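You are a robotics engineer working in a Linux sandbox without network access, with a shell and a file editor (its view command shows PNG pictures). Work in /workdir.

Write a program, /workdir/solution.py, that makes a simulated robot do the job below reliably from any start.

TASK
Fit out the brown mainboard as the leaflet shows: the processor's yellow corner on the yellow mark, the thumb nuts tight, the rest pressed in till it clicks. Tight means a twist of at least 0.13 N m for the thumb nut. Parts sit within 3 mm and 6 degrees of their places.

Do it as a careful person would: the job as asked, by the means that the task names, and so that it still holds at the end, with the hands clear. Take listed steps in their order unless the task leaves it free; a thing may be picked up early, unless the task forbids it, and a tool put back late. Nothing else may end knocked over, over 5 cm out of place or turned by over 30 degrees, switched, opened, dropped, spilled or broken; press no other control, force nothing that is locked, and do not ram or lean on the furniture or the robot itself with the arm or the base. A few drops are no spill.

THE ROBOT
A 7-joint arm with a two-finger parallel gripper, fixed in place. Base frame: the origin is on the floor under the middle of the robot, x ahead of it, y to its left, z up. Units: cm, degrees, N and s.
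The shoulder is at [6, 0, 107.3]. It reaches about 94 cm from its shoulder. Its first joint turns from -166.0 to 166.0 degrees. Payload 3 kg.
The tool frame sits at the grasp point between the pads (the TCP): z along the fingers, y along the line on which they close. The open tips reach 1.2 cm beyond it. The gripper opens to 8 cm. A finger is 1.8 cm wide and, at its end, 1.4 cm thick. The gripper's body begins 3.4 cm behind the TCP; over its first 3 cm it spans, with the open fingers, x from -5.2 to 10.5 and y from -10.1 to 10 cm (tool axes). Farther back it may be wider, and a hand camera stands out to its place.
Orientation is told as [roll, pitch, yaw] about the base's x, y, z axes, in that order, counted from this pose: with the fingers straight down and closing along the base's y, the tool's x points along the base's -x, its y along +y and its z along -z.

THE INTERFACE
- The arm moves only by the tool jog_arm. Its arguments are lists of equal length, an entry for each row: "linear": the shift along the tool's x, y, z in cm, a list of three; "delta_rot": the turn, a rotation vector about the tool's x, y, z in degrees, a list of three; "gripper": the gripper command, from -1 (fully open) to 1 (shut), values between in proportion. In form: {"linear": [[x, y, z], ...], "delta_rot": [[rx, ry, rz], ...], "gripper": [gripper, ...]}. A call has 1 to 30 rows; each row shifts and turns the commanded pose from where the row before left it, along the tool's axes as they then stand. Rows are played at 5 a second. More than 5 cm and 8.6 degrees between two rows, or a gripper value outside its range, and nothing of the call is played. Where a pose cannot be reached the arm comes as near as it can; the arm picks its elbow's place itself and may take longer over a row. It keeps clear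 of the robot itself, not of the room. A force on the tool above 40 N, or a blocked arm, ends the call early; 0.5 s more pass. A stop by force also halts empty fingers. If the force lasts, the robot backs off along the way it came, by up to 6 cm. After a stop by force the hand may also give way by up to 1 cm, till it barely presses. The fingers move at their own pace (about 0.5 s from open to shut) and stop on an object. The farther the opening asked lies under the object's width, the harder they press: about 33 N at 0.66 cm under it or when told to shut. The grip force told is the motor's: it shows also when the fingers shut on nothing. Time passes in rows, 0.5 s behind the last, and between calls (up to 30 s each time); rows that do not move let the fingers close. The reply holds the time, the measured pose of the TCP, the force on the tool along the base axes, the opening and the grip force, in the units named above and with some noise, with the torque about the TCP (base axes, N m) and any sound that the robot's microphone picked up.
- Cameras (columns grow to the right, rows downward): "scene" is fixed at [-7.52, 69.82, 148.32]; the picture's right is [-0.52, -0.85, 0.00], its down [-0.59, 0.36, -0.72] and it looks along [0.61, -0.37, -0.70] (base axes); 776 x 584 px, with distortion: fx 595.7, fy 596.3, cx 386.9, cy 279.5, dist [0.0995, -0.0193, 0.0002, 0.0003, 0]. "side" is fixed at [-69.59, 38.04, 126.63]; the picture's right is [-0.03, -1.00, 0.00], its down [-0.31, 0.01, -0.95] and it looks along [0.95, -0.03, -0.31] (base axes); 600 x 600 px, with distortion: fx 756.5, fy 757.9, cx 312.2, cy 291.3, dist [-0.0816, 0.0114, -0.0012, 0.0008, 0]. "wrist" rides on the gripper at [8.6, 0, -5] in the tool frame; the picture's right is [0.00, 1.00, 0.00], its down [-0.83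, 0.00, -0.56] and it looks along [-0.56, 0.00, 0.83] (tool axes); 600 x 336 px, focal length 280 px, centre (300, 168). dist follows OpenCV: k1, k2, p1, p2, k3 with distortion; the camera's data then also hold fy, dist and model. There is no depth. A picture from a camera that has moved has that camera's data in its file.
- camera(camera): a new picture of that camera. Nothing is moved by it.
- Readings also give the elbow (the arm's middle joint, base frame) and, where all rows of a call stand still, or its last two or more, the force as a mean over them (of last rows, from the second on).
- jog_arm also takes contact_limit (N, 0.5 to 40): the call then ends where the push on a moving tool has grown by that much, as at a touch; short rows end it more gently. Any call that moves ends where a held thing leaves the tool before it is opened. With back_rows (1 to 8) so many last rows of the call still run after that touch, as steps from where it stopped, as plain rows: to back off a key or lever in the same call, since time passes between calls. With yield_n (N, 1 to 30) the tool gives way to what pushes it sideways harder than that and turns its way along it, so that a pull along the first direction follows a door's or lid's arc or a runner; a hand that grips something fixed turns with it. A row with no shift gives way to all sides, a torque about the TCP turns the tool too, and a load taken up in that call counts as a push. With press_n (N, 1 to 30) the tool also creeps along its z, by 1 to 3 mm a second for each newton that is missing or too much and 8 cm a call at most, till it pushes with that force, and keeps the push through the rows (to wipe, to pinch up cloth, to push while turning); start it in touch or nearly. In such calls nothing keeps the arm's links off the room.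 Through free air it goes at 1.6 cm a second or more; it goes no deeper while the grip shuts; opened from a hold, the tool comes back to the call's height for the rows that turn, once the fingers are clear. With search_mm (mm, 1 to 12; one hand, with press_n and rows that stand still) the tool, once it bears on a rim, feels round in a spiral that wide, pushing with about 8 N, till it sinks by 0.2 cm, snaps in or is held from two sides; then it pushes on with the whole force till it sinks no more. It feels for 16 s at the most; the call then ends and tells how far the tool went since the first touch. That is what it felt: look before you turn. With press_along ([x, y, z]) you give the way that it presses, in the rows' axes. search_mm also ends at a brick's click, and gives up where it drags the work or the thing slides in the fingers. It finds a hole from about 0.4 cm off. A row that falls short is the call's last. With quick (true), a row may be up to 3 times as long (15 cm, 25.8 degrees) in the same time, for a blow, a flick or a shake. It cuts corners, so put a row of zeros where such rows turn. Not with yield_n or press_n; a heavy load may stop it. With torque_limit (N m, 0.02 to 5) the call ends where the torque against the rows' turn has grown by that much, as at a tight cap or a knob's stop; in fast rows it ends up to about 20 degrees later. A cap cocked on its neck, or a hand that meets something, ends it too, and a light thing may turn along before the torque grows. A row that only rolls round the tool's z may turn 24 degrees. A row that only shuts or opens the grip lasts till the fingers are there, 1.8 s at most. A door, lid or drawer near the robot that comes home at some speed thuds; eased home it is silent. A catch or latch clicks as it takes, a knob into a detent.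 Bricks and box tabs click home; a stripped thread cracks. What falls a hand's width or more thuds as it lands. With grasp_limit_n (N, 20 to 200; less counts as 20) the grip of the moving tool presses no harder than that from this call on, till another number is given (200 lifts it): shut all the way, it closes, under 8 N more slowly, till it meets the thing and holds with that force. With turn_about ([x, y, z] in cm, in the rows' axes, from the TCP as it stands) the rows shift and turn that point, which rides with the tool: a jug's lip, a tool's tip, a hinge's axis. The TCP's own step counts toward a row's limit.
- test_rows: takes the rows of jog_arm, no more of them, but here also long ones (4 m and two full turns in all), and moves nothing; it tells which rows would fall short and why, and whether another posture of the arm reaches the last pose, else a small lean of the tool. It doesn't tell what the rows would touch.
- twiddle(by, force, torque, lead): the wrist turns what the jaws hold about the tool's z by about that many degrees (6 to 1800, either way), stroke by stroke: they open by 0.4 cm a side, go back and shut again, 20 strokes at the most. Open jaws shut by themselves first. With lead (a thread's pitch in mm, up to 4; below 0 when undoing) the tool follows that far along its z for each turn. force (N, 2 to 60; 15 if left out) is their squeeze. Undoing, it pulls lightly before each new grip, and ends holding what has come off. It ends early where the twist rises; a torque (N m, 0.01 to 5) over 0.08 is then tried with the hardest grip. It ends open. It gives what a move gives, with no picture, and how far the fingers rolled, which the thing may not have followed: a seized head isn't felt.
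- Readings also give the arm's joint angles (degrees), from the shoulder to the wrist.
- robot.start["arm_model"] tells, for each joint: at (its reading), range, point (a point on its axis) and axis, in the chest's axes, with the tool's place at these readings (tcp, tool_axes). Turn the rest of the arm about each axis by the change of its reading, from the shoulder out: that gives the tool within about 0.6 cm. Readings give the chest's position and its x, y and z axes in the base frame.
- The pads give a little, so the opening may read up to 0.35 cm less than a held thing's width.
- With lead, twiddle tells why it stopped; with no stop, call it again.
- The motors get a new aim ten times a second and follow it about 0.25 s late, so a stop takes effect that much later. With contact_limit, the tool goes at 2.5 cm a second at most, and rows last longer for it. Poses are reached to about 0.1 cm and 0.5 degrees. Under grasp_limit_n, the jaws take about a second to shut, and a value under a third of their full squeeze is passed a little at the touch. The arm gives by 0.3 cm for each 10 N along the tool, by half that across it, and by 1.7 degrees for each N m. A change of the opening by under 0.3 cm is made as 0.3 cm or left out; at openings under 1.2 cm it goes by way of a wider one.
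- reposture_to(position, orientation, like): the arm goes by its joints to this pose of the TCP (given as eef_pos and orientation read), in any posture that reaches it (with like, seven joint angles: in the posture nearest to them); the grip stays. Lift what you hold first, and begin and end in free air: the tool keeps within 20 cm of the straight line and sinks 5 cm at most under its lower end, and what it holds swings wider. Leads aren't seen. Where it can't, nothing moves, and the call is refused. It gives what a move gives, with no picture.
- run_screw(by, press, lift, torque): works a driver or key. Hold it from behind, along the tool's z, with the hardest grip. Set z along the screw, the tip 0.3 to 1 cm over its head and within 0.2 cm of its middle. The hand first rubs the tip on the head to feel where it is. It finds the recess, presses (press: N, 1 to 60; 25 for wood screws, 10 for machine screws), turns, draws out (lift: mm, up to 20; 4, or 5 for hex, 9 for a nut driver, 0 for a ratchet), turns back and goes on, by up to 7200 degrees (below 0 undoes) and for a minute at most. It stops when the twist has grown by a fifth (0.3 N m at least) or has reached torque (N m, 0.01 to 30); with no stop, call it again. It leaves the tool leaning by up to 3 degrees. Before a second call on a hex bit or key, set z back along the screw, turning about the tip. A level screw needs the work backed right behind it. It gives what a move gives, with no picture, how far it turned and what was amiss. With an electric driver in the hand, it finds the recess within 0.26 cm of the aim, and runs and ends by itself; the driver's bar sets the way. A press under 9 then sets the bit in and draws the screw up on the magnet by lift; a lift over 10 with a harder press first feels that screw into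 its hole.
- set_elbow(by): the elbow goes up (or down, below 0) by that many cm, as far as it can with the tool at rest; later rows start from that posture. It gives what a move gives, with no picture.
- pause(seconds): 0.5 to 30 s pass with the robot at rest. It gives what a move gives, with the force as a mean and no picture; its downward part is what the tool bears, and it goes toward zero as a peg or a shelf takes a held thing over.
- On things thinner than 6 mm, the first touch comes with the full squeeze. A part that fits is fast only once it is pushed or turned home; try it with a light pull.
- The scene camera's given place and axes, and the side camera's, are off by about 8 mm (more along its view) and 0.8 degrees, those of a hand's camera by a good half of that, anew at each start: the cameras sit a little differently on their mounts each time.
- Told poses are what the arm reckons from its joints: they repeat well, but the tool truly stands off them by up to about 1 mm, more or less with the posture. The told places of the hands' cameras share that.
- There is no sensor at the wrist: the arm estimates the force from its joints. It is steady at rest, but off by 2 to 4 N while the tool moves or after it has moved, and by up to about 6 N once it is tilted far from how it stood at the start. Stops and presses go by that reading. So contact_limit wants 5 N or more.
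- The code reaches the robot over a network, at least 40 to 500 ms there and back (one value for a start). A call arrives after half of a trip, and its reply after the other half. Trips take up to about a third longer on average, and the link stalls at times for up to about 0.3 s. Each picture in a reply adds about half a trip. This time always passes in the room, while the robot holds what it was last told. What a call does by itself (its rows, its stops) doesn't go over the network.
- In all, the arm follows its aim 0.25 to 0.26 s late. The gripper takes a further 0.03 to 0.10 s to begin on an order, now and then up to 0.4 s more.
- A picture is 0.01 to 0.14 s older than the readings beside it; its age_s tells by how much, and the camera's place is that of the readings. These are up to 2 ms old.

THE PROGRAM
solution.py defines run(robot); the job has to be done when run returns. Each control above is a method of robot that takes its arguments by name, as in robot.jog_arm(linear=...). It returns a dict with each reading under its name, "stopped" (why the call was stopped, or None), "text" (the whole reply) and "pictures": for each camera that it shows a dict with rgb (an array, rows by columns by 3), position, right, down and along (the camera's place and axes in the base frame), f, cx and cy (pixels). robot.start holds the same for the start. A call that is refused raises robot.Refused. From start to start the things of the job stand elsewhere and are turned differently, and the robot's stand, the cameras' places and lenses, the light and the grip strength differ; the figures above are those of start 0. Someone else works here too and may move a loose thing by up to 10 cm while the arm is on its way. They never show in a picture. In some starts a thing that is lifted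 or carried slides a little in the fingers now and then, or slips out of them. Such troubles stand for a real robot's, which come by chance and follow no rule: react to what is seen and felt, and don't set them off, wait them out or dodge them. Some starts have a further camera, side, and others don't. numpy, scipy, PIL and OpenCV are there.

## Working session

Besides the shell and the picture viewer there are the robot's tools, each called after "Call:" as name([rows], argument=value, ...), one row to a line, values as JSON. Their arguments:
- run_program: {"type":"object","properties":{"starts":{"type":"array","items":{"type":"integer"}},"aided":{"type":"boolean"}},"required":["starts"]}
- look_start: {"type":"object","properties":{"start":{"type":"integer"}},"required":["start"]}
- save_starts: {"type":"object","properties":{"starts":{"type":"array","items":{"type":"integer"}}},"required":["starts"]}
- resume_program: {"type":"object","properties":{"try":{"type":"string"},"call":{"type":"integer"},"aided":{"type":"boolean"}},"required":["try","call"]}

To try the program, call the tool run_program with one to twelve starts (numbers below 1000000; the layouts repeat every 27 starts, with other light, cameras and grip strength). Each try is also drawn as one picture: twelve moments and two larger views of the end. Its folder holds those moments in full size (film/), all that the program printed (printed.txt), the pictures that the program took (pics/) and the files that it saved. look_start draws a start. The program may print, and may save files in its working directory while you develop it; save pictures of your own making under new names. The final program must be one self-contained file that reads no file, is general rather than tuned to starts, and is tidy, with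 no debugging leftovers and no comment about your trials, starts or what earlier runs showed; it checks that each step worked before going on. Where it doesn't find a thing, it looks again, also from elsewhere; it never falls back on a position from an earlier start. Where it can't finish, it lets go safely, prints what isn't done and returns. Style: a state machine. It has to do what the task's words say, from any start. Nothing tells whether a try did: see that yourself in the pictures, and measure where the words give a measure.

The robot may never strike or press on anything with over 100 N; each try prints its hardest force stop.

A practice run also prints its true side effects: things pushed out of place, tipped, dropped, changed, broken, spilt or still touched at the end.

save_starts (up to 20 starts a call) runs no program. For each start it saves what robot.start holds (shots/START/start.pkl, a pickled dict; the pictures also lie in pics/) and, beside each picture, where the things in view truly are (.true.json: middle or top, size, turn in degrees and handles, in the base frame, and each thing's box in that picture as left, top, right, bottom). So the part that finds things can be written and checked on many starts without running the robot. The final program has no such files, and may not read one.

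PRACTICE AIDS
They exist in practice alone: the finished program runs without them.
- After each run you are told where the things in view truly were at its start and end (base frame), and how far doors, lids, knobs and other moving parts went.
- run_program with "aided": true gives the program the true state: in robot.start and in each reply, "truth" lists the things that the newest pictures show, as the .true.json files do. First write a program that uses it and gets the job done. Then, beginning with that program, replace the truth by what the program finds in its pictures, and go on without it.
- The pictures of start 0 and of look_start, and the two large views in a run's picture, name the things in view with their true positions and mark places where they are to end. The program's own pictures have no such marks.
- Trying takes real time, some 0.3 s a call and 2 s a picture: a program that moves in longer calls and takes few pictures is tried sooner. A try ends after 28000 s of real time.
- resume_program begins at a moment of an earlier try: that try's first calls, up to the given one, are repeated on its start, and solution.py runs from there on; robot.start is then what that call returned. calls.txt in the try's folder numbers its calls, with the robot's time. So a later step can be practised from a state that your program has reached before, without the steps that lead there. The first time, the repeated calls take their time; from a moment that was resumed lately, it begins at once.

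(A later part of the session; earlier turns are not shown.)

```bash
cd /workdir; cat src/f_find.py src/g_job.py src/z_dev.py
```

```text
# ---------------------------------------------------------------------------------------------
# Finding the board and the parts
# ---------------------------------------------------------------------------------------------


def spot_board(view, middle, half, heights):
    """Level poses (base frame) at which the board's top view matches a picture, the likeliest first."""
    step = 0.5

    def features(rgb):
        light, hue = shade(rgb)
        return np.dstack([light, 2.0 * (hue[..., 0] - hue[..., 2])]).astype(np.float32)

    window = level_grid(10 * Z, 19, step / 2)[16:-16]
    depth, face = BOARD.cast(window.reshape(-1, 3), np.tile(-Z, (window[..., 0].size, 1)))
    colours = np.where(np.isfinite(depth)[:, None], np.array(list(COLOURS.values()))[BOARD.colours[face]], 105)
    template = cv2.GaussianBlur(features(colours.reshape(window.shape)), None, 1.6)[::2, ::2].copy()
    found = []
    for height, yaw in itertools.product(heights, range(0, 360, 5)):
        grid = level_grid(0 * Z, half, step) @ turn(Z * -yaw) + [*middle[:2], height]
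        scores = cv2.matchTemplate(features(view.sample(view.project(grid))), template, cv2.TM_CCOEFF_NORMED)
        _, score, _, (column, row) = cv2.minMaxLoc(scores)
        place = grid[row + template.shape[0] // 2, column + template.shape[1] // 2]
        found.append((score, pose(place, turn(Z * yaw))))
    kept = []
    for _, place in sorted(found, key=lambda entry: -entry[0])[:60]:
        if all(distance > 10 or angle > 20 for distance, angle in (gap(place, other) for other in kept)):
            kept.append(place)
    return kept


def white_balance(views):
    """The gains that make the mat beside the board a neutral grey of the brightness in COLOURS."""
    points = np.array([(side * x, y, MAT) for side in (1, -1) for x in np.arange(13.6, 17, 0.5) for y in range(-12, 12)])
    colours = np.concatenate([view.sample(view.project(points)[None])[0][view.clear(points)] for view in views])
    grey = colours.mean(1, keepdims=True)
    return np.median(grey / np.maximum(colours, 1), 0) * 100 / np.median(grey)


BENCH = (-56.0, 50.0, -18.0, 22.0)      # where the middle of a part may be
FLAT = [0.4, 0.4, 0.05, 0.3, 0.3, 5]    # how far a fit may move a part that rests flat, and any other
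FREE = [0.5, 0.5, 0.5, 8, 8, 8]
CUBE = Rotation.create_group("O").as_matrix()
DECOYS = SCENERY + HOLDERS + Boxes.of([(-13.1, 13.1, -12.3, 12.3, -0.7, 1.0), (-0.4, 9.2, 9.3, 11.3, 0, 2.9)])


@dataclass
class Sighting:
    pose: np.ndarray
    flat: bool = False                  # it rests squarely on the ground or in a holder
    support: float = 0.0                # the share of its edges that the pictures bear out
    colour: float = 0.0                 # how far its colours agree, from -1 to 1
    merit: float = -1.0                 # for choosing between poses

    @property
    def sure(self):
        return self.support > 0.45 and self.support + 0.5 * self.colour > 0.7


class Search:
    """Looks for one kind of part in some views, leaving out what the known parts cover."""

    def __init__(self, kind, views, known):
        self.kind, self.views, self.blockers = kind, views, boxes_of(known, HOLDERS + SHEET)
        self.masks = [1.0 - (view.covered(boxes_of(known).grown(0.1)) | view.covered(view.fingers.grown(0.15)))
                      for view in views]
        self.trust = [1 - 0.6 * view.covered(DECOYS) for view in views]

    def colour_score(self, poses, count, rough=False):
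        """For each pose, the evidence summed over the surface that the views show, and that surface."""
        shape = self.kind.shape
        points, faces, area = shape.patches
        area, points, faces = area * max(len(points) / count, 1), points[:count], faces[:count]
        points, normals = (np.float32(p @ poses[:, :3, :3].transpose(0, 2, 1)) for p in (points, shape.normals[faces]))
        points += poses[:, None, :3, 3]
        score, shown = np.zeros((2, len(poses)))
        for view, mask, trust in zip(self.views, self.masks, self.trust):
            k = np.flatnonzero(view.inside(view.project(poses[:, :3, 3]), -120))
            pixels = view.project(points[k])
            weights = area * np.maximum(np.sum(unit(view.eye - points[k]) * normals[k], 2), 0) * view.inside(pixels, 0)
            column, row = np.moveaxis(np.clip(pixels + 0.5, 0, view.size - 1).astype(int), 2, 0)
            weights *= mask[row, column] * ~((points[k, :, 2] < MAT - 0.4) & (ground_height(view.on_level(pixels, MAT)) > TABLE))
            values = view.evidence[row, column, shape.colours[faces]]
            if rough:
                values = np.where(values > 0, values * trust[row, column], 0.6 * values)
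            score[k] += np.sum(weights * values, 1)
            shown[k] += weights.sum(1)
        return score, shown

    def rating(self, poses, count):
        """The colour score, less what speaks against a part's being there."""
        x, y = poses[:, :2, 3].T
        lift = np.minimum(self.kind.clearance(poses), 6)
        score = self.colour_score(poses, count, rough=True)[0]
        score -= np.abs(score) * (0.02 * np.abs(lift) + 0.15 * np.maximum(-0.15 - lift, 0))
        return np.where((BENCH[0] < x) & (x < BENCH[1]) & (BENCH[2] < y) & (y < BENCH[3]), score, -np.inf)

    def proposals(self, count, flat):
        """Poses on the ground that put one of the part's key colours on a pixel of that colour."""
        kind, out = self.kind, [np.zeros((0, 4, 4))]
        points, faces, _ = kind.shape.patches
        for key, (view, mask, trust) in itertools.product(kind.keys, zip(self.views, self.masks, self.trust)):
            chance = (np.maximum(view.evidence[..., NAMES.index(key)] - 0.4, 0) * mask * trust ** 2).ravel()
            n = int(min(count / len(kind.keys) / len(self.views), 20 * chance.sum()))
            if n:
                pixels = np.array(np.divmod(RANDOM.choice(len(chance), n, p=chance / chance.sum()), view.size[0])).T
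                axes = CUBE[RANDOM.integers(24, size=n)] if flat else Rotation.random(n, RANDOM).as_matrix()
                axes[:n // 4] = np.eye(3)
                axes = turn(Z * RANDOM.uniform(0, 360, (n, 1))) @ axes
                spots = RANDOM.choice(points[kind.shape.colours[faces] == NAMES.index(key)], n)
                spots = (axes @ spots[..., None])[..., 0]
                level, low = np.full(n, MAT), (kind.outline @ axes[:, 2].T).min(0)
                for _ in range(2):
                    places = view.on_level(pixels[:, ::-1], (level - low + spots[:, 2])[:, None]) - spots
                    level = ground_height(places)
                out.append(pose(places, axes))
        return np.concatenate(out)

    def distinct(self, poses, count, most, share=-np.inf):
        """The best poses, down to a share of the top rating, leaving out those that are like a better one."""
        scores = self.rating(poses, count)
        order, kept = np.argsort(-scores)[:1500], []
        while len(order) and len(kept) < most and scores[order[0]] > share * abs(scores.max()):
            kept.append(order[0])
            twins = (poses[order[0]] @ self.kind.twins)[:, :3, :3].reshape(-1, 9)
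            cosine = ((poses[order, :3, :3].reshape(-1, 9) @ twins.T).max(1) - 1) / 2
            apart = np.linalg.norm(poses[order, :3, 3] - poses[order[0], :3, 3], axis=1)
            order = order[(apart > 0.35 * self.kind.radius) | (cosine < np.cos(np.radians(30)))]
        return poses[kept]

    def climb(self, poses, flat):
        """Moves each pose to where its colours agree best, by random steps whose spread follows the good ones."""
        free = np.repeat([0.4 + 0.1 * self.kind.radius, 16], 3) * ([1, 1, 0, 0, 0, 1] if flat else 1)
        tries, rounds = (16, 9) if flat else (36, 16)
        spread, each = np.tile(np.eye(6), (len(poses), 1, 1)), np.arange(len(poses))[:, None]
        for _ in range(rounds if len(poses) else 0):
            draws = RANDOM.normal(size=(len(poses), tries, 6)) @ np.linalg.cholesky(spread).transpose(0, 2, 1)
            draws[:, 0] = 0
            steps = draws * free
            turns = turn(steps[..., 3:].reshape(-1, 3)).reshape(-1, tries, 3, 3)
            tried = pose(poses[:, None, :3, 3] + steps[..., :3], turns @ poses[:, None, :3, :3])
            good = np.argsort(-self.rating(tried.reshape(-1, 4, 4), 160).reshape(-1, tries), 1)[:, :tries // 4]
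            poses, draws = tried[each[:, 0], good[:, 0]], draws[each, good]
            spread = 0.35 * spread + 0.5 * draws.transpose(0, 2, 1) @ draws / good.shape[1]
        return poses

    def candidates(self, flat, seeds):
        """The poses that suit the colours best, with those of the first one's other turns that do as well."""
        poses = self.climb(np.concatenate([self.distinct(self.proposals(5000, flat), 80, 16 if flat else 8), seeds]), flat)
        for first in self.distinct(poses, 600, 1):
            others = pose(first[:3, 3], first[:3, :3] @ CUBE)
            if flat:
                others = np.array([self.kind.resting(first[:3, 3], t[:3, :3], ground_height(first[:3, 3])) for t in others])
            poses = np.concatenate([poses, self.climb(self.distinct(others, 200, 12 if flat else 6), flat)])
        return self.distinct(poses, 600, 8 if flat else 5, 0.55)

    def fin_score(self, place):
        """From -1 to 1: whether the pictures show stripes on just those faces where the fins are seen."""
        shape, score, total = self.kind.shape, 0.0, 1e-6
        points, faces, _ = shape.patches
        points, normals = points[shape.finned[faces]], shape.normals[faces[shape.finned[faces]]]
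        points = points * (1 - 0.2 * (1 - np.abs(normals)))
        for view, normal in itertools.product(self.views, np.r_[np.eye(3), -np.eye(3)]):
            on_face = apply(place, points[normals @ normal > 0.9][:200])
            on_face = on_face[view.clear(on_face)]
            sight = view.eye - place[:3, 3]
            facing = unit(sight) @ place[:3, :3] @ normal
            if len(on_face) > 10 and facing > 0.2:
                across, along = (np.mean(np.abs(np.subtract(*(
                    shade(view.sample(view.project(on_face + s * 0.08 * axis)[None]))[0] for s in (1, -1)))))
                    for axis in place[:3, :3].T[np.abs(normal) < 0.5])
                stripes = (across - along) / (across + along + 0.08)
                weight = len(on_face) * facing / (sight @ sight)
                score += weight * (-abs(stripes) if abs(normal[0]) > 0.5 or normal[2] < -0.5 else stripes)
                total += weight
        return score / total

    def judge(self, place, flat, favour=0.0):
        """Fits the part's edges from a pose, and tells how well all agrees there."""
        views = [view for view in self.views if view.inside(view.project(place[:3, 3]), -40)]
        views = sorted(views, key=lambda view: np.linalg.norm(view.eye - place[:3, 3]))[:4]
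        if not views:
            return Sighting(place)
        fit = fit_edges(self.kind.shape, place, views, FLAT if flat else FREE, reaches=(6, 3, 2) if flat else (8, 5, 3, 2),
                        blockers=self.blockers)
        (score,), (shown,) = self.colour_score(fit.pose[None], 1500)
        support, colour = fit.support * fit.count / (fit.count + 3), score / (shown + 0.5)
        fins = self.fin_score(fit.pose) if self.kind.shape.finned.any() else 0.0
        merit = support + 0.6 * colour + 0.5 * fins + 0.15 * np.log(shown + 0.5) + 0.12 * flat + 0.03 * place[2, 2] + favour
        return Sighting(fit.pose, flat, support, colour, merit)

    def best(self, hints=()):
        """The likeliest sighting. Hints are sightings that may still hold."""
        flat = self.candidates(True, np.zeros((0, 4, 4)))
        free = self.candidates(False, np.concatenate([flat[:4], np.reshape([hint.pose for hint in hints], (-1, 4, 4))]))
        found = [self.judge(hint.pose, hint.flat, 0.12) for hint in hints]
        found += [self.judge(place, True) for place in flat] + [self.judge(place, False) for place in free]
        return max(found, key=lambda sighting: sighting.merit + sighting.sure, default=Sighting(np.eye(4)))


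# ---------------------------------------------------------------------------------------------
# The job, as a state machine
# ---------------------------------------------------------------------------------------------

HERE = np.eye(4)
HOVER = 4.0                             # how far above a grasp the hand takes its last look
TOUCH = 7.0                             # the force at which a careful move stops, in N
CLUTTER = Boxes.of([(-50, 46, -17, 17, TABLE, 5.4)])    # what parts may fill while they are not found

# Views as (x, y) aimed at, distance, yaw and tilt.
TOUR = [((0, 0), 28, 0, 20), ((-8, 2), 17, -80, -20), ((-7, 3), 17, 0, 40), ((6, 0), 16, 0, -25),
        ((8, 0), 17, 80, -20), ((6, -3), 17, 170, 10)]
SURVEY = [((22, -1), 26, 90, 15), ((29, -1), 33, 0, 20), ((35, -1), 26, -90, 20),
          ((-25, -1), 26, -90, 15), ((-32, -1), 33, 0, 20), ((-37, -1), 26, 90, 20)]


class Job:
    """Each state is a method that does one step, checks it, and returns the state to go on with."""

    def __init__(self, robot):
        self.robot, self.arm = robot, Arm(robot)
        self.parts = [Part(kind) for step in STEPS for kind in step for _ in kind.seats]
        self.views = []
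        self.part = self.move = self.grasp = None

    def run(self):
        state = self.find_board
        while state:
            state = state()

    # Helpers

    @property
    def others(self):
        return [part for part in self.parts if part is not self.part]

    def obstacles(self, parts):
        boxes = boxes_of(parts, FIXED)
        return boxes + CLUTTER if any(part.pose is None for part in parts) else boxes

    def travel(self, end):
        """Takes the hand, and what it holds, over everything to a pose. True if it got there."""
        if self.grasp is None:
            path = route(self.arm, end, self.obstacles(self.parts))
        else:
            path = route(self.arm, end, self.obstacles(self.others), self.part.kind.body.at(inverse(self.grasp)))
        return path is not None and not self.arm.play(path) and gap(self.arm.tool, end)[0] < 1

    def view_of(self, target, distance, yaw=None, tilt=0.0, others=()):
        """A list with a new view of the target, or an empty one."""
        end = viewpoint(self.arm, target, distance, self.obstacles(self.parts), yaw, tilt, others)
        return [self.arm.look()] if end is not None and self.travel(end) else []

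    def descend(self, end, way, heights):
        """Comes down on a pose in stages, each of which corrects the one before. True if nothing was met."""
        return not any(self.arm.move(shifted(end, way * height), contact_limit=TOUCH) for height in heights)

    def board_in(self, view, held=None):
        """The board's pose as this view has it; the arm's readings are off a little with its posture."""
        blockers = boxes_of(self.others + [Part(self.part.kind, held)]).grown(0.15)
        return fit_edges(BOARD, HERE, [view], [0.12, 0.12, 0.12, 0.05, 0.05, 0.1], reaches=(4, 2), blockers=blockers)

    def held_in(self, view):
        """The held part's pose as this view has it."""
        tool = self.arm.tool
        return fit_edges(self.part.kind.shape, tool @ inverse(self.grasp), [view], [0.2, 0.08, 0.2, 0.5, 4, 0.5],
                         tool[:3, :3], reaches=(8, 4, 2))

    # States

    def find_board(self):
        arm = self.arm
        data = self.robot.camera(camera="scene")["pictures"]["scene"]
        for guess in spot_board(View(data, told_pose(data)), (45, 0), 70, np.arange(69.0, 82, 3)):
            arm.frame = shifted(guess, 4 * Z)
            for view in self.view_of(0 * Z, 32, 0, 20):
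                view.pose = arm.frame @ view.pose
                near = spot_board(view, guess[:3, 3], 28, guess[2, 3] + np.arange(-7.5, 8, 1.5))[0]
                view.pose = inverse(near) @ view.pose
                arm.gains = white_balance([view])
                view.image *= arm.gains
                fit = fit_edges(BOARD, HERE, [view], [2, 2, 2, 0.02, 0.02, 3], reaches=(16, 12, 8, 4, 2))
                log("board", fit)
                if fit.support > 0.5:
                    arm.frame = near @ fit.pose
                    return self.calibrate
        return self.give_up

    def calibrate(self):
        arm = self.arm
        views = [view for aim, *wish in TOUR for view in self.view_of(np.array([*aim, 0.0]), *wish)]
        fit = fit_edges(BOARD, HERE, views, [2, 2, 2, 0.02, 0.02, 3] + [0.5] * 6, reaches=(16, 12, 8, 4, 2, 2))
        log("calibrated", fit, len(views), fit.mount[:3, 3], rotvec(fit.mount[:3, :3]))
        arm.frame, arm.mount = arm.frame @ fit.pose, arm.mount @ fit.mount
        return self.survey

    def survey(self):
        return self.choose

    def choose(self):
        for step in STEPS:
            waiting = [part for part in self.parts if part.kind in step and not part.done]
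            if waiting:
                break
        else:
            return self.finish
        options = []
        for self.part in waiting:
            seats = [seat for seat in self.part.kind.seats if all(other.seat != seat for other in self.parts)]
            options.append((plan(self.arm, self.part, self.others, seats), self.part))
        self.move, self.part = min(options, key=lambda option: option[0].cost)
        log("move", self.part.kind.name, self.move)
        return self.approach if np.isfinite(self.move.cost) else self.give_up

    def approach(self):
        arm, part, move = self.arm, self.part, self.move
        tool = move.start @ move.grasp
        arm.opening = openings(move.width)[0]
        if not self.travel(shifted(tool, HOVER * retreat(tool))):
            return self.give_up
        view = arm.look()
        fit = fit_edges(part.kind.shape, move.start, [view], [0.4, 0.4, 0.08, 0.3, 0.3, 4], reaches=(12, 6, 3, 2),
                        blockers=boxes_of(self.others, HOLDERS))
        log("hover", fit, move.start, view=view, shape=part.kind.shape)
        part.pose = move.start = fit.pose
        return self.take

    def take(self):
        arm, part, move = self.arm, self.part, self.move
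        tool = move.start @ move.grasp
        if not self.descend(tool, retreat(tool), (2.0, 0.8, 0)):
            log("touched on the way down")
        log("at grasp", (inverse(tool) @ arm.tool))
        arm.set_fingers(0.0)
        log("width", arm.width, move.width, arm.force)
        self.grasp = inverse(move.start) @ arm.tool
        self.grasp = self.grasp @ pose(Y * (inverse(self.grasp) @ move.grasp)[1, 3])
        view = arm.look()
        fit = self.held_in(view)
        log("in hand", fit, arm.tool @ inverse(self.grasp), view=view, shape=part.kind.shape)
        arm.move(shifted(arm.tool, retreat(tool) * 2.5), step=1.0)
        return self.carry

    def carry(self):
        arm, part, move = self.arm, self.part, self.move
        if not self.travel(shifted(move.end, Z * (part.kind.entry + 1.5)) @ self.grasp):
            return self.give_up
        view = arm.look()
        fit = self.held_in(view)
        log("carried", fit, arm.tool @ inverse(self.grasp), arm.width, view=view, shape=part.kind.shape)
        self.grasp = inverse(fit.pose) @ arm.tool
        board = self.board_in(view, fit.pose)
        log("board", board, HERE, view=view, shape=BOARD)
        move.end = board.pose @ move.end
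        return self.insert

    def insert(self):
        arm, part, move = self.arm, self.part, self.move
        tool = move.end @ self.grasp
        for height in (part.kind.entry + 0.8, part.kind.entry + 0.25, -0.3):
            stopped = arm.move(shifted(tool, Z * height), step=0.2 if height < 0 else 1.0, contact_limit=TOUCH)
            log("lower", height, stopped, inverse(move.end) @ arm.tool @ inverse(self.grasp), arm.force)
        if part.kind not in (PROCESSOR, NUT):
            arm.clicked = False
            for force in (10, 18, 26, 30):
                arm.play([arm.tool] * 6, press_n=force, press_along=(-arm.tool[2, :3]).tolist())
                log("press", force, arm.clicked, inverse(move.end) @ arm.tool @ inverse(self.grasp), arm.force)
                if arm.clicked:
                    break
            arm.move(shifted(arm.tool, Z * 0.03 * max(arm.force[2], 0)))
            log("eased", inverse(move.end) @ arm.tool @ inverse(self.grasp), arm.force)
        if part.kind is NUT:
            for _ in range(3):
                arm.call("twiddle", by=1800, lead=0.8, torque=0.2)
                log("twiddle", arm.reply["text"], inverse(move.end) @ arm.tool @ inverse(self.grasp))
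                if "twist" in arm.reply["text"]:
                    break
        return self.release

    def release(self):
        arm, part, move = self.arm, self.part, self.move
        arm.set_fingers(openings(move.width)[1])
        part.pose, self.grasp = move.end, None
        arm.move(shifted(arm.tool, retreat(arm.tool) * HOVER))
        view = arm.look()
        board = self.board_in(view, part.pose)
        seat = min(part.kind.seats, key=lambda seat: np.linalg.norm(seat - move.end[:3, 3]))
        fit = fit_edges(part.kind.shape, part.pose, [view], [0.2, 0.2, 0.2, 2, 2, 3], blockers=boxes_of(self.others, FURNITURE))
        log("placed", fit, board.pose @ part.kind.nearest(pose(seat), fit.pose), view=view, shape=part.kind.shape)
        part.seat, part.done, part.pose = seat, True, pose(seat)
        return self.choose

    def finish(self):
        self.arm.move(shifted(self.arm.tool, 10 * Z))

    def give_up(self):
        print("Not done:", ", ".join(part.kind.name for part in self.parts if not part.done))


def run(robot):
    Job(robot).run()


# ---- development only ----
import pickle, time, traceback
np.set_printoptions(suppress=True, precision=2, linewidth=200)
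DEV = dict(n=0, robot=None, t0=time.time(), job=None)
def fmt(a):
    if isinstance(a, Fit): return f"[sup {a.support:.2f} n {a.count} at {a.pose[:3,3]}]"
    if isinstance(a, Move):
        if not np.isfinite(a.cost): return 'NONE'
        f=lambda t:f"lean {angle_between(t[:3,2],-Z):.0f} yaw {(split_axes(t[:3,:3])[1]-90+180)%360-180:.0f}"
        return f"cost {a.cost:.1f} w {a.width:.1f} at {a.grasp[:3,3]} {f(a.start@a.grasp)} -> {a.role} {a.end[:3,3].round(1)} {f(a.end@a.grasp)}"
    if isinstance(a, np.ndarray) and a.shape == (4, 4): return f"{a[:3,3]}r{rotvec(a[:3,:3]).round(1)}"
    if isinstance(a, float): return f"{a:.2f}"
    return str(a)
def overlay(shape,place,view,half=None,size=440,reach=2,blockers=None,gamma=.7):
    c=view.project(apply(place,shape.corners)); c=np.clip(c,-20,view.size+20); mid=(c.min(0)+c.max(0))/2
    half=half or max((c.max(0)-c.min(0))*[1,4/3])/2*1.15+12
    sc=size/(2*half); A=np.array([[sc,0,size/2-sc*mid[0]],[0,sc,size*3/8-sc*mid[1]]])
    im=cv2.warpAffine((255*np.clip(view.image/200,0,1)**gamma).astype(np.uint8)[:,:,::-1],A,(size,size*3//4),flags=cv2.INTER_CUBIC)
    k,px,n,off,sco=trace_edges(shape,place,view,reach,blockers)
    good=(sco*np.exp(-.5*(off/.5)**2)).sum(1)>.12
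    for p,g in zip(px@A[:,:2].T+A[:,2],good): cv2.circle(im,(int(p[0]*16),int(p[1]*16)),18,(0,255,0) if g else (0,0,255),-1,cv2.LINE_AA,4)
    return im
def log(*a, view=None, shape=None):
    a=list(a)
    if len(a)>2 and isinstance(a[1],Fit) and isinstance(a[2],np.ndarray) and a[2].shape==(4,4):
        d=pose(a[1].pose[:3,3]-a[2][:3,3],a[1].pose[:3,:3]@a[2][:3,:3].T); a[2]='d '+fmt(d)
    r=DEV['robot']; tag=''
    if view is not None:
        DEV['n']+=1; tag=f"#{DEV['n']}"
        im=overlay(shape,a[1].pose,view); cv2.putText(im,f"{tag} {a[0]} {a[1].support:.2f}",(4,16),0,.55,(0,255,255),1,cv2.LINE_AA)
        cv2.imwrite(f"o{DEV['n']:03d}.jpg",im)
    if r is None: print(*map(fmt,a)); return
    with open('log.txt','a') as f: print(f"{r.calls} t{r.clock:.0f}",tag,*map(fmt,a),file=f)
class Spy:
    def __init__(s,r): s.r=r; s.start=r.start; s.Refused=r.Refused; s.calls=0; s.clock=0
    def __getattr__(s,name):
        def f(**k):
            o=getattr(s.r,name)(**k); s.calls+=1; s.clock=o.get('clock',s.clock)
            with open('replies.txt','a') as g: print(s.calls,name,{q:(v if q not in('linear','delta_rot','gripper') else len(v)) for q,v in k.items()},o['text'].replace('\n',' | ')[:900],file=g)
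            return o
        return f
_survey=Job.survey
def survey(self):
    KINDS={k.name:k for st in STEPS for k in st}
    truth=self.robot.start['truth']; truth=truth['things'] if isinstance(truth,dict) else truth
    if isinstance(truth,dict): truth=sum((v['things'] if isinstance(v,dict) else v for v in truth.values()),[])
    T=[]
    for t in truth:
        if not any(t['centre']==q['centre'] for q in T): T.append(t)
    self.parts=[Part(KINDS[t['name']],inverse(self.arm.frame)@pose(t['centre'],turn(Z*t['yaw']))) for t in T]
    for p in self.parts: log(p.kind.name,p.pose)
    return self.choose
Job.survey=survey
def run(robot):
    DEV['robot']=Spy(robot)
    try: Job(DEV['robot']).run()
    except Exception: print(traceback.format_exc())
    print('real',round(time.time()-DEV['t0']))
```

```bash
cd /workdir; cat dev.py; echo ------; cat t10.py; echo ------; cat t18.py; echo ------; cat t19.py; echo -----; cat par.sh; cat mont.py; ls runs; ls shots | head -50; nproc; free -g
```

```text
import glob,pickle,time,sys,os
for f in sorted(glob.glob('/workdir/src/[a-y]_*.py')): exec(compile(open(f).read(),f,'exec'))
from mont import mont
def log(*a,**k): pass
np.set_printoptions(suppress=True,precision=3,linewidth=170)
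def load(s):
    if s==5:
        S=pickle.load(open('runs/006_start5/shots.pkl','rb'))
        for d in S: d['tag']='cal'
        T=[]
        import json
        for c in ('scene','side','wrist'):
            if os.path.exists(f'shots/5/pics/000_{c}.true.json'):
                for t in json.load(open(f'shots/5/pics/000_{c}.true.json'))['things']:
                    if not any(t['centre']==q['centre'] for q in T): T.append(t)
        return dict(shots=S,frame=pose([50.55+.067,38.55-.067,74.96],turn(Z*-45)),truth=T)
    f=sorted(glob.glob(f'runs/*_start{s}/survey.pkl'))[-1]
    D=pickle.load(open(f,'rb'))
    for d in D['shots']: d['rgb']=cv2.imdecode(d['rgb'],1)
    return D
def mkviews(D,frame,mount=np.eye(4),gains=(1,1,1)):
    V=[]
    for d in D['shots']:
        t=inverse(frame)@told_pose(d)
        v=View(d,t@mount,gains,finger_boxes(8).grown(.15).at(t@inverse(CAMERA_MOUNT))); v.tag=d['tag']; V.append(v)
    return V
STARTS=[5,0,1,2,3,7,12,13,17,18,22,24,26]
def overlay(shape,place,view,half=None,size=440,reach=2,blockers=None,gamma=.7):
    c=view.project(apply(place,shape.corners)); mid=(c.min(0)+c.max(0))/2
    half=half or max((c.max(0)-c.min(0))*[1,4/3])/2*1.15+3
    sc=size/(2*half); A=np.array([[sc,0,size/2-sc*mid[0]],[0,sc,size*3/8-sc*mid[1]]])
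    im=cv2.warpAffine((255*np.clip(view.image/255,0,1)**gamma).astype(np.uint8)[:,:,::-1],A,(size,size*3//4),flags=cv2.INTER_CUBIC)
    k,px,n,off,sco=trace_edges(shape,place,view,reach,blockers)
    good=(sco*np.exp(-.5*(off/.5)**2)).sum(1)>.12
    for p,g in zip(px@A[:,:2].T+A[:,2],good): cv2.circle(im,(int(p[0]*16),int(p[1]*16)),18,(0,255,0) if g else (0,0,255),-1,cv2.LINE_AA,4)
    return im
def best_views(V,P,n=4,far=40):
    o=[(np.linalg.norm(v.eye-P),i) for i,v in enumerate(V) if v.clear(P[None])[0] and v.inside(v.project(P),20) and (P-v.eye)@v.pose[:3,2]>2 and np.linalg.norm(v.eye-P)<far]
    return [V[i] for _,i in sorted(o)[:n]]
def mat_gains(V):
    pts=np.array([(x,y,-1.56) for x in np.r_[-17:-13.4:.5,13.6:17:.5] for y in np.arange(-12,12,1.)]); c=[]
    for v in V:
        ok=v.clear(pts)
        if ok.any(): c.append(v.sample(v.project(pts[ok])[None])[0])
    c=np.concatenate(c); g=np.median(c.mean(1,keepdims=True)/np.maximum(c,1),0)
    return g,np.median(c,0)
def bounds(s): p=np.r_[s.lower,s.upper]; return np.c_[p.min(0),p.max(0)]
def resized(s,d):
    b=bounds(s); n=b+d.reshape(3,2); n[:,1]=np.maximum(n[:,1],n[:,0]+.005)
    f=lambda p:n[:,0]+(p-b[:,0])/(b[:,1]-b[:,0])*(n[:,1]-n[:,0])
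    return Solid(f(s.lower),f(s.upper),s.colour,s.finish)
def refine(solids,data,slack,rounds=(4,3,2,2,2),spacing=.15,sig=.05,fixed=()):
    """data: list of [pose, views, blockers]"""
    for reach in rounds:
        sh=Shape(solids,spacing); n=6*len(solids); B=np.array([bounds(s) for s in solids]); rows=[]
        for d in data:
            f=fit_edges(sh,d[0],d[1],slack,reaches=(reach,2),blockers=d[2]); d[0]=f.pose; R=[];O=[];S=[];P=[]
            for v in d[1]:
                k,px,nn,off,sc=trace_edges(sh,d[0],v,reach,d[2]); pts=apply(d[0],sh.points[k]); so=np.searchsorted(sh.firsts,sh.sides[k,0],'right')-1
                r=np.array([np.sum((v.project(pts+.01*a)-px)*nn,1)/.01 for a in d[0][:3,:3].T]).T
                w=(sh.points[k]-B[so,:,0])/(B[so,:,1]-B[so,:,0]); J=np.zeros((len(k),len(solids),3,2)); J[np.arange(len(k)),so]=np.stack([r*(1-w),r*w],-1)
                mv=[np.broadcast_to(a,pts.shape) for a in np.eye(3)]+[np.radians(np.cross(a,pts-d[0][:3,3])) for a in np.eye(3)]
                P.append(np.sum((v.project(pts+.01*np.array(mv))-px)*nn,2).T/.01); R.append(J.reshape(len(k),n)); O.append(off); S.append(sc)
            rows.append((np.c_[np.concatenate(R),np.concatenate(P)],np.concatenate(O),np.concatenate(S)))
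        x=np.zeros(n); ys=[np.zeros(6) for _ in rows]; pr=np.full(n,1/sig**2)
        for i in fixed: pr[i]=1e9
        for sp in np.geomspace(.5*reach,.6,6):
            H=np.diag(pr); g=np.zeros(n); keep=[]
            for (J,O,S),y in zip(rows,ys):
                w=S*np.exp(-.5*((O-(J@np.r_[x,y])[:,None])/sp)**2); w/=(w.sum(1,keepdims=True)+.15)*(1+sp)**2
                A=J.T@(J*w.sum(1,keepdims=True)); b=J.T@(w*O).sum(1); Ci=np.linalg.inv(A[n:,n:]+np.diag(1/np.square(slack,dtype=float)))
                H+=A[:n,:n]-A[:n,n:]@Ci@A[n:,:n]; g+=b[:n]-A[:n,n:]@Ci@b[n:]; keep.append((Ci,A[n:,:n],b[n:]))
            x=np.linalg.solve(H,g); ys=[Ci@(b-A@x) for Ci,A,b in keep]
        solids=[resized(s,x[6*i:6*i+6]) for i,s in enumerate(solids)]
    return solids,np.sqrt(np.diag(np.linalg.inv(H))).reshape(-1,6)
def show(solids,sd):
    for s,e in zip(solids,sd):
        b=bounds(s); print(f'{s.colour:6}',' '.join(f'{v:6.2f}{"?" if q>.02 else " "}' for v,q in zip(b.ravel(),e)),' mid',b.mean(1)[:2])
def scene(s):
    D=load(s); fr,m,g=pickle.load(open('frames.pkl','rb'))[s]; V=mkviews(D,fr,m,g); T=[]
    for t in D['truth']:
        T.append((t['name'],inverse(fr)@pose(t['centre'],turn(Z*t['yaw'])),t))
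    return V,T,fr
def cut(V,ax,val,box,s,grid=1,gamma=.7):
    a,b=np.meshgrid(np.arange(box[0],box[1],s),np.arange(box[3],box[2],-s)); f=np.full_like(a,val)
    P=np.dstack({2:[a,b,f],1:[a,f,b],0:[f,a,b]}[ax]); st=[]
    for v in V:
        uv=v.project(P); o=v.sample(uv); bad=~v.inside(uv,0)|((uv[...,1]>258)&(np.abs(np.abs(uv[...,0]-300)-165)<80))
        o[bad]=np.nan; st.append(o)
    import warnings; warnings.simplefilter('ignore')
    o=np.nan_to_num(np.nanmedian(st,0)); o=np.clip(255*(np.clip(o,0,255)/255)**gamma,0,255).astype(np.uint8)[:,:,::-1].copy(); g=o.copy()
    for t in np.arange(np.ceil(box[0]/grid)*grid,box[1],grid):
        x=int(round((t-box[0])/s)); cv2.line(g,(x,0),(x,9999),(0,255,255),1); cv2.putText(o,f'{t:g}',(x+2,o.shape[0]-4),0,.4,(0,0,255),1)
    for t in np.arange(np.ceil(box[2]/grid)*grid,box[3],grid):
        y=int(round((box[3]-t)/s)); cv2.line(g,(0,y),(9999,y),(0,255,255),1); cv2.putText(o,f'{t:g}',(2,y-2),0,.4,(0,0,255),1)
    return cv2.addWeighted(o,.75,g,.25,0)
------
from dev import *
KINDS={k.name:k for st in STEPS for k in st}
class R: pass
def setup(s):
    D=pickle.load(open(f'shots/{s}/start.pkl','rb')); r=R(); r.start=D; arm=Arm(r)
    import json; T=[]
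    for c in ('scene','side','wrist'):
        if os.path.exists(f'shots/{s}/pics/000_{c}.true.json'):
            for t in json.load(open(f'shots/{s}/pics/000_{c}.true.json'))['things']:
                if not any(t['centre']==q['centre'] for q in T): T.append(t)
    m=[t for t in T if t['name']=='processor'][0]
    arm.frame=pose([*(np.array(m['centre'])-turn(Z*-45)@[18,-9.5,0])[:2],75.0],turn(Z*-45))
    return arm,T
def describe(m):
    if not np.isfinite(m.cost): return 'NONE'
    a,b=m.start@m.grasp,m.end@m.grasp
    f=lambda t:f"lean {angle_between(t[:3,2],-Z):.0f} camz {t[2,0]:.1f} yaw {(split_axes(t[:3,:3])[1]-90+180)%360-180:.0f}"
    return f"{m.cost:.1f} w {m.width:.1f} at {m.grasp[:3,3].round(2)} {f(a)} -> {m.role} {m.end[:3,3].round(1)} {f(b)}"
if __name__=='__main__':
  for k in KINDS.values():
    t=time.time(); print(k.name,len(grasps_of(k).costs),round(time.time()-t,2))
  arm,T=setup(5); parts=[Part(KINDS[t['name']],inverse(arm.frame)@pose(t['centre'],turn(Z*t['yaw']))) for t in T]
  for st in STEPS:
    for p in [p for p in parts if p.kind in st]:
        t=time.time(); seats=[s for s in p.kind.seats if not any(q.seat==s for q in parts)]
        m=plan(arm,p,[q for q in parts if q is not p],seats); print(p.kind.name,describe(m),round(time.time()-t,1))
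        p.seat=min(seats,key=lambda s:np.linalg.norm(s-m.end[:3,3])) if np.isfinite(m.cost) else seats[0]; p.pose=pose(p.seat)
------
from t15 import *
for s in map(int,sys.argv[1:]):
    A,T=scene2(s); V=[v for v in A if v.tag in 'LR']; known=[]; out=[]
    for kind in ORDER:
        for _ in kind.seats:
            hints=[Sighting(pose(h),True) for h in kind.holders if all(gap(pose(h),p.pose)[0]>1 for p in known)]
            S=Search(kind,V,known).best(hints)
            C=[v for v in A if v.tag==kind.name]
            if not S.sure or not S.flat or kind.shape.finned.any():
                S=Search(kind,C+V[:3] if kind in(SQUARE_SINK,NARROW_SINK,GRAPHICS,NETWORK,DRIVE,CELL) else C+V[3:],known).best([S]+hints)
            txt,bad=check(kind,S,T)
            if bad or not S.sure: print(s,f"{kind.name:17} sup {S.support:.2f} col {S.colour:.2f} m {S.merit:.2f}",S.pose[:3,3].round(1),'flat' if S.flat else 'free',txt,'BAD' if bad else '','' if S.sure else 'UNSURE')
            if not S.sure and kind.holders: S=hints[0]
            known.append(Part(kind,S.pose)); out.append((kind.name,S.pose,S.flat))
    pickle.dump(out,open(f'found{s}.pkl','wb'))
------
from t10 import *
for s in map(int,sys.argv[1:]):
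    arm,T=setup(s); parts=[Part(KINDS[n],P) for n,P,f in pickle.load(open(f'found{s}.pkl','rb'))]
    for st in STEPS:
        for p in [p for p in parts if p.kind in st]:
            seats=[s for s in p.kind.seats if not any(q.seat==s for q in parts)]
            for n in range(3):
                t=time.time(); m=plan(arm,p,[q for q in parts if q is not p],seats)
                if m.cost>3.5 or n: print(s,p.kind.name,p.pose[:3,3].round(1),p.pose[2,:3].round(1),describe(m),round(time.time()-t,1))
                if m.role in('seat',''): break
                p.pose=m.end
            p.seat=min(seats,key=lambda s:np.linalg.norm(s-m.end[:3,3])) if np.isfinite(m.cost) else seats[0]; p.pose=pose(p.seat)
-----
export OMP_NUM_THREADS=1; python $1 0 1 2 3 7 12 > /tmp/a.txt 2>&1 & python $1 13 17 18 22 24 26 > /tmp/b.txt 2>&1; wait; cat /tmp/a.txt /tmp/b.txt
import sys,cv2,numpy as np
def mont(ims,cols,out,sc=1.0,labels=None):
    ims=[cv2.resize(i,None,fx=sc,fy=sc,interpolation=cv2.INTER_CUBIC if sc>1 else cv2.INTER_AREA) for i in ims]
    h=max(i.shape[0] for i in ims); w=max(i.shape[1] for i in ims)
    rows=(len(ims)+cols-1)//cols
    o=np.zeros((rows*h,cols*w,3),np.uint8)
    for k,i in enumerate(ims):
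        if i.ndim==2: i=cv2.cvtColor(i,cv2.COLOR_GRAY2BGR)
        i=i.copy()
        if labels: cv2.putText(i,str(labels[k]),(4,16),0,.55,(0,255,255),1,cv2.LINE_AA)
        o[k//cols*h:k//cols*h+i.shape[0],k%cols*w:k%cols*w+i.shape[1]]=i
    cv2.imwrite(out,o,[cv2.IMWRITE_JPEG_QUALITY,92] if out.endswith('jpg') else [])
if __name__=='__main__':
    fs=sys.argv[4:]
    mont([cv2.imread(f) for f in fs],int(sys.argv[2]),sys.argv[1],float(sys.argv[3]),[f.split('/')[-1][:-4] for f in fs])
003_start5
004_start5
005_start5
006_start5
007_start5
007_start6
008_start0
008_start1
008_start12
008_start13
008_start17
008_start18
008_start2
008_start22
008_start24
008_start26
008_start3
008_start7
009_start5
010_start5
011_start5
012_start5
013_start5
0
1
10
11
12
13
14
15
16
17
18
19
2
20
21
22
23
24
25
26
27
28
29
3
4
5
6
7
8
9
2
               total        used        free      shared  buff/cache   available
Mem:               3           0           3           0           0           3
Swap:              0           0           0
```

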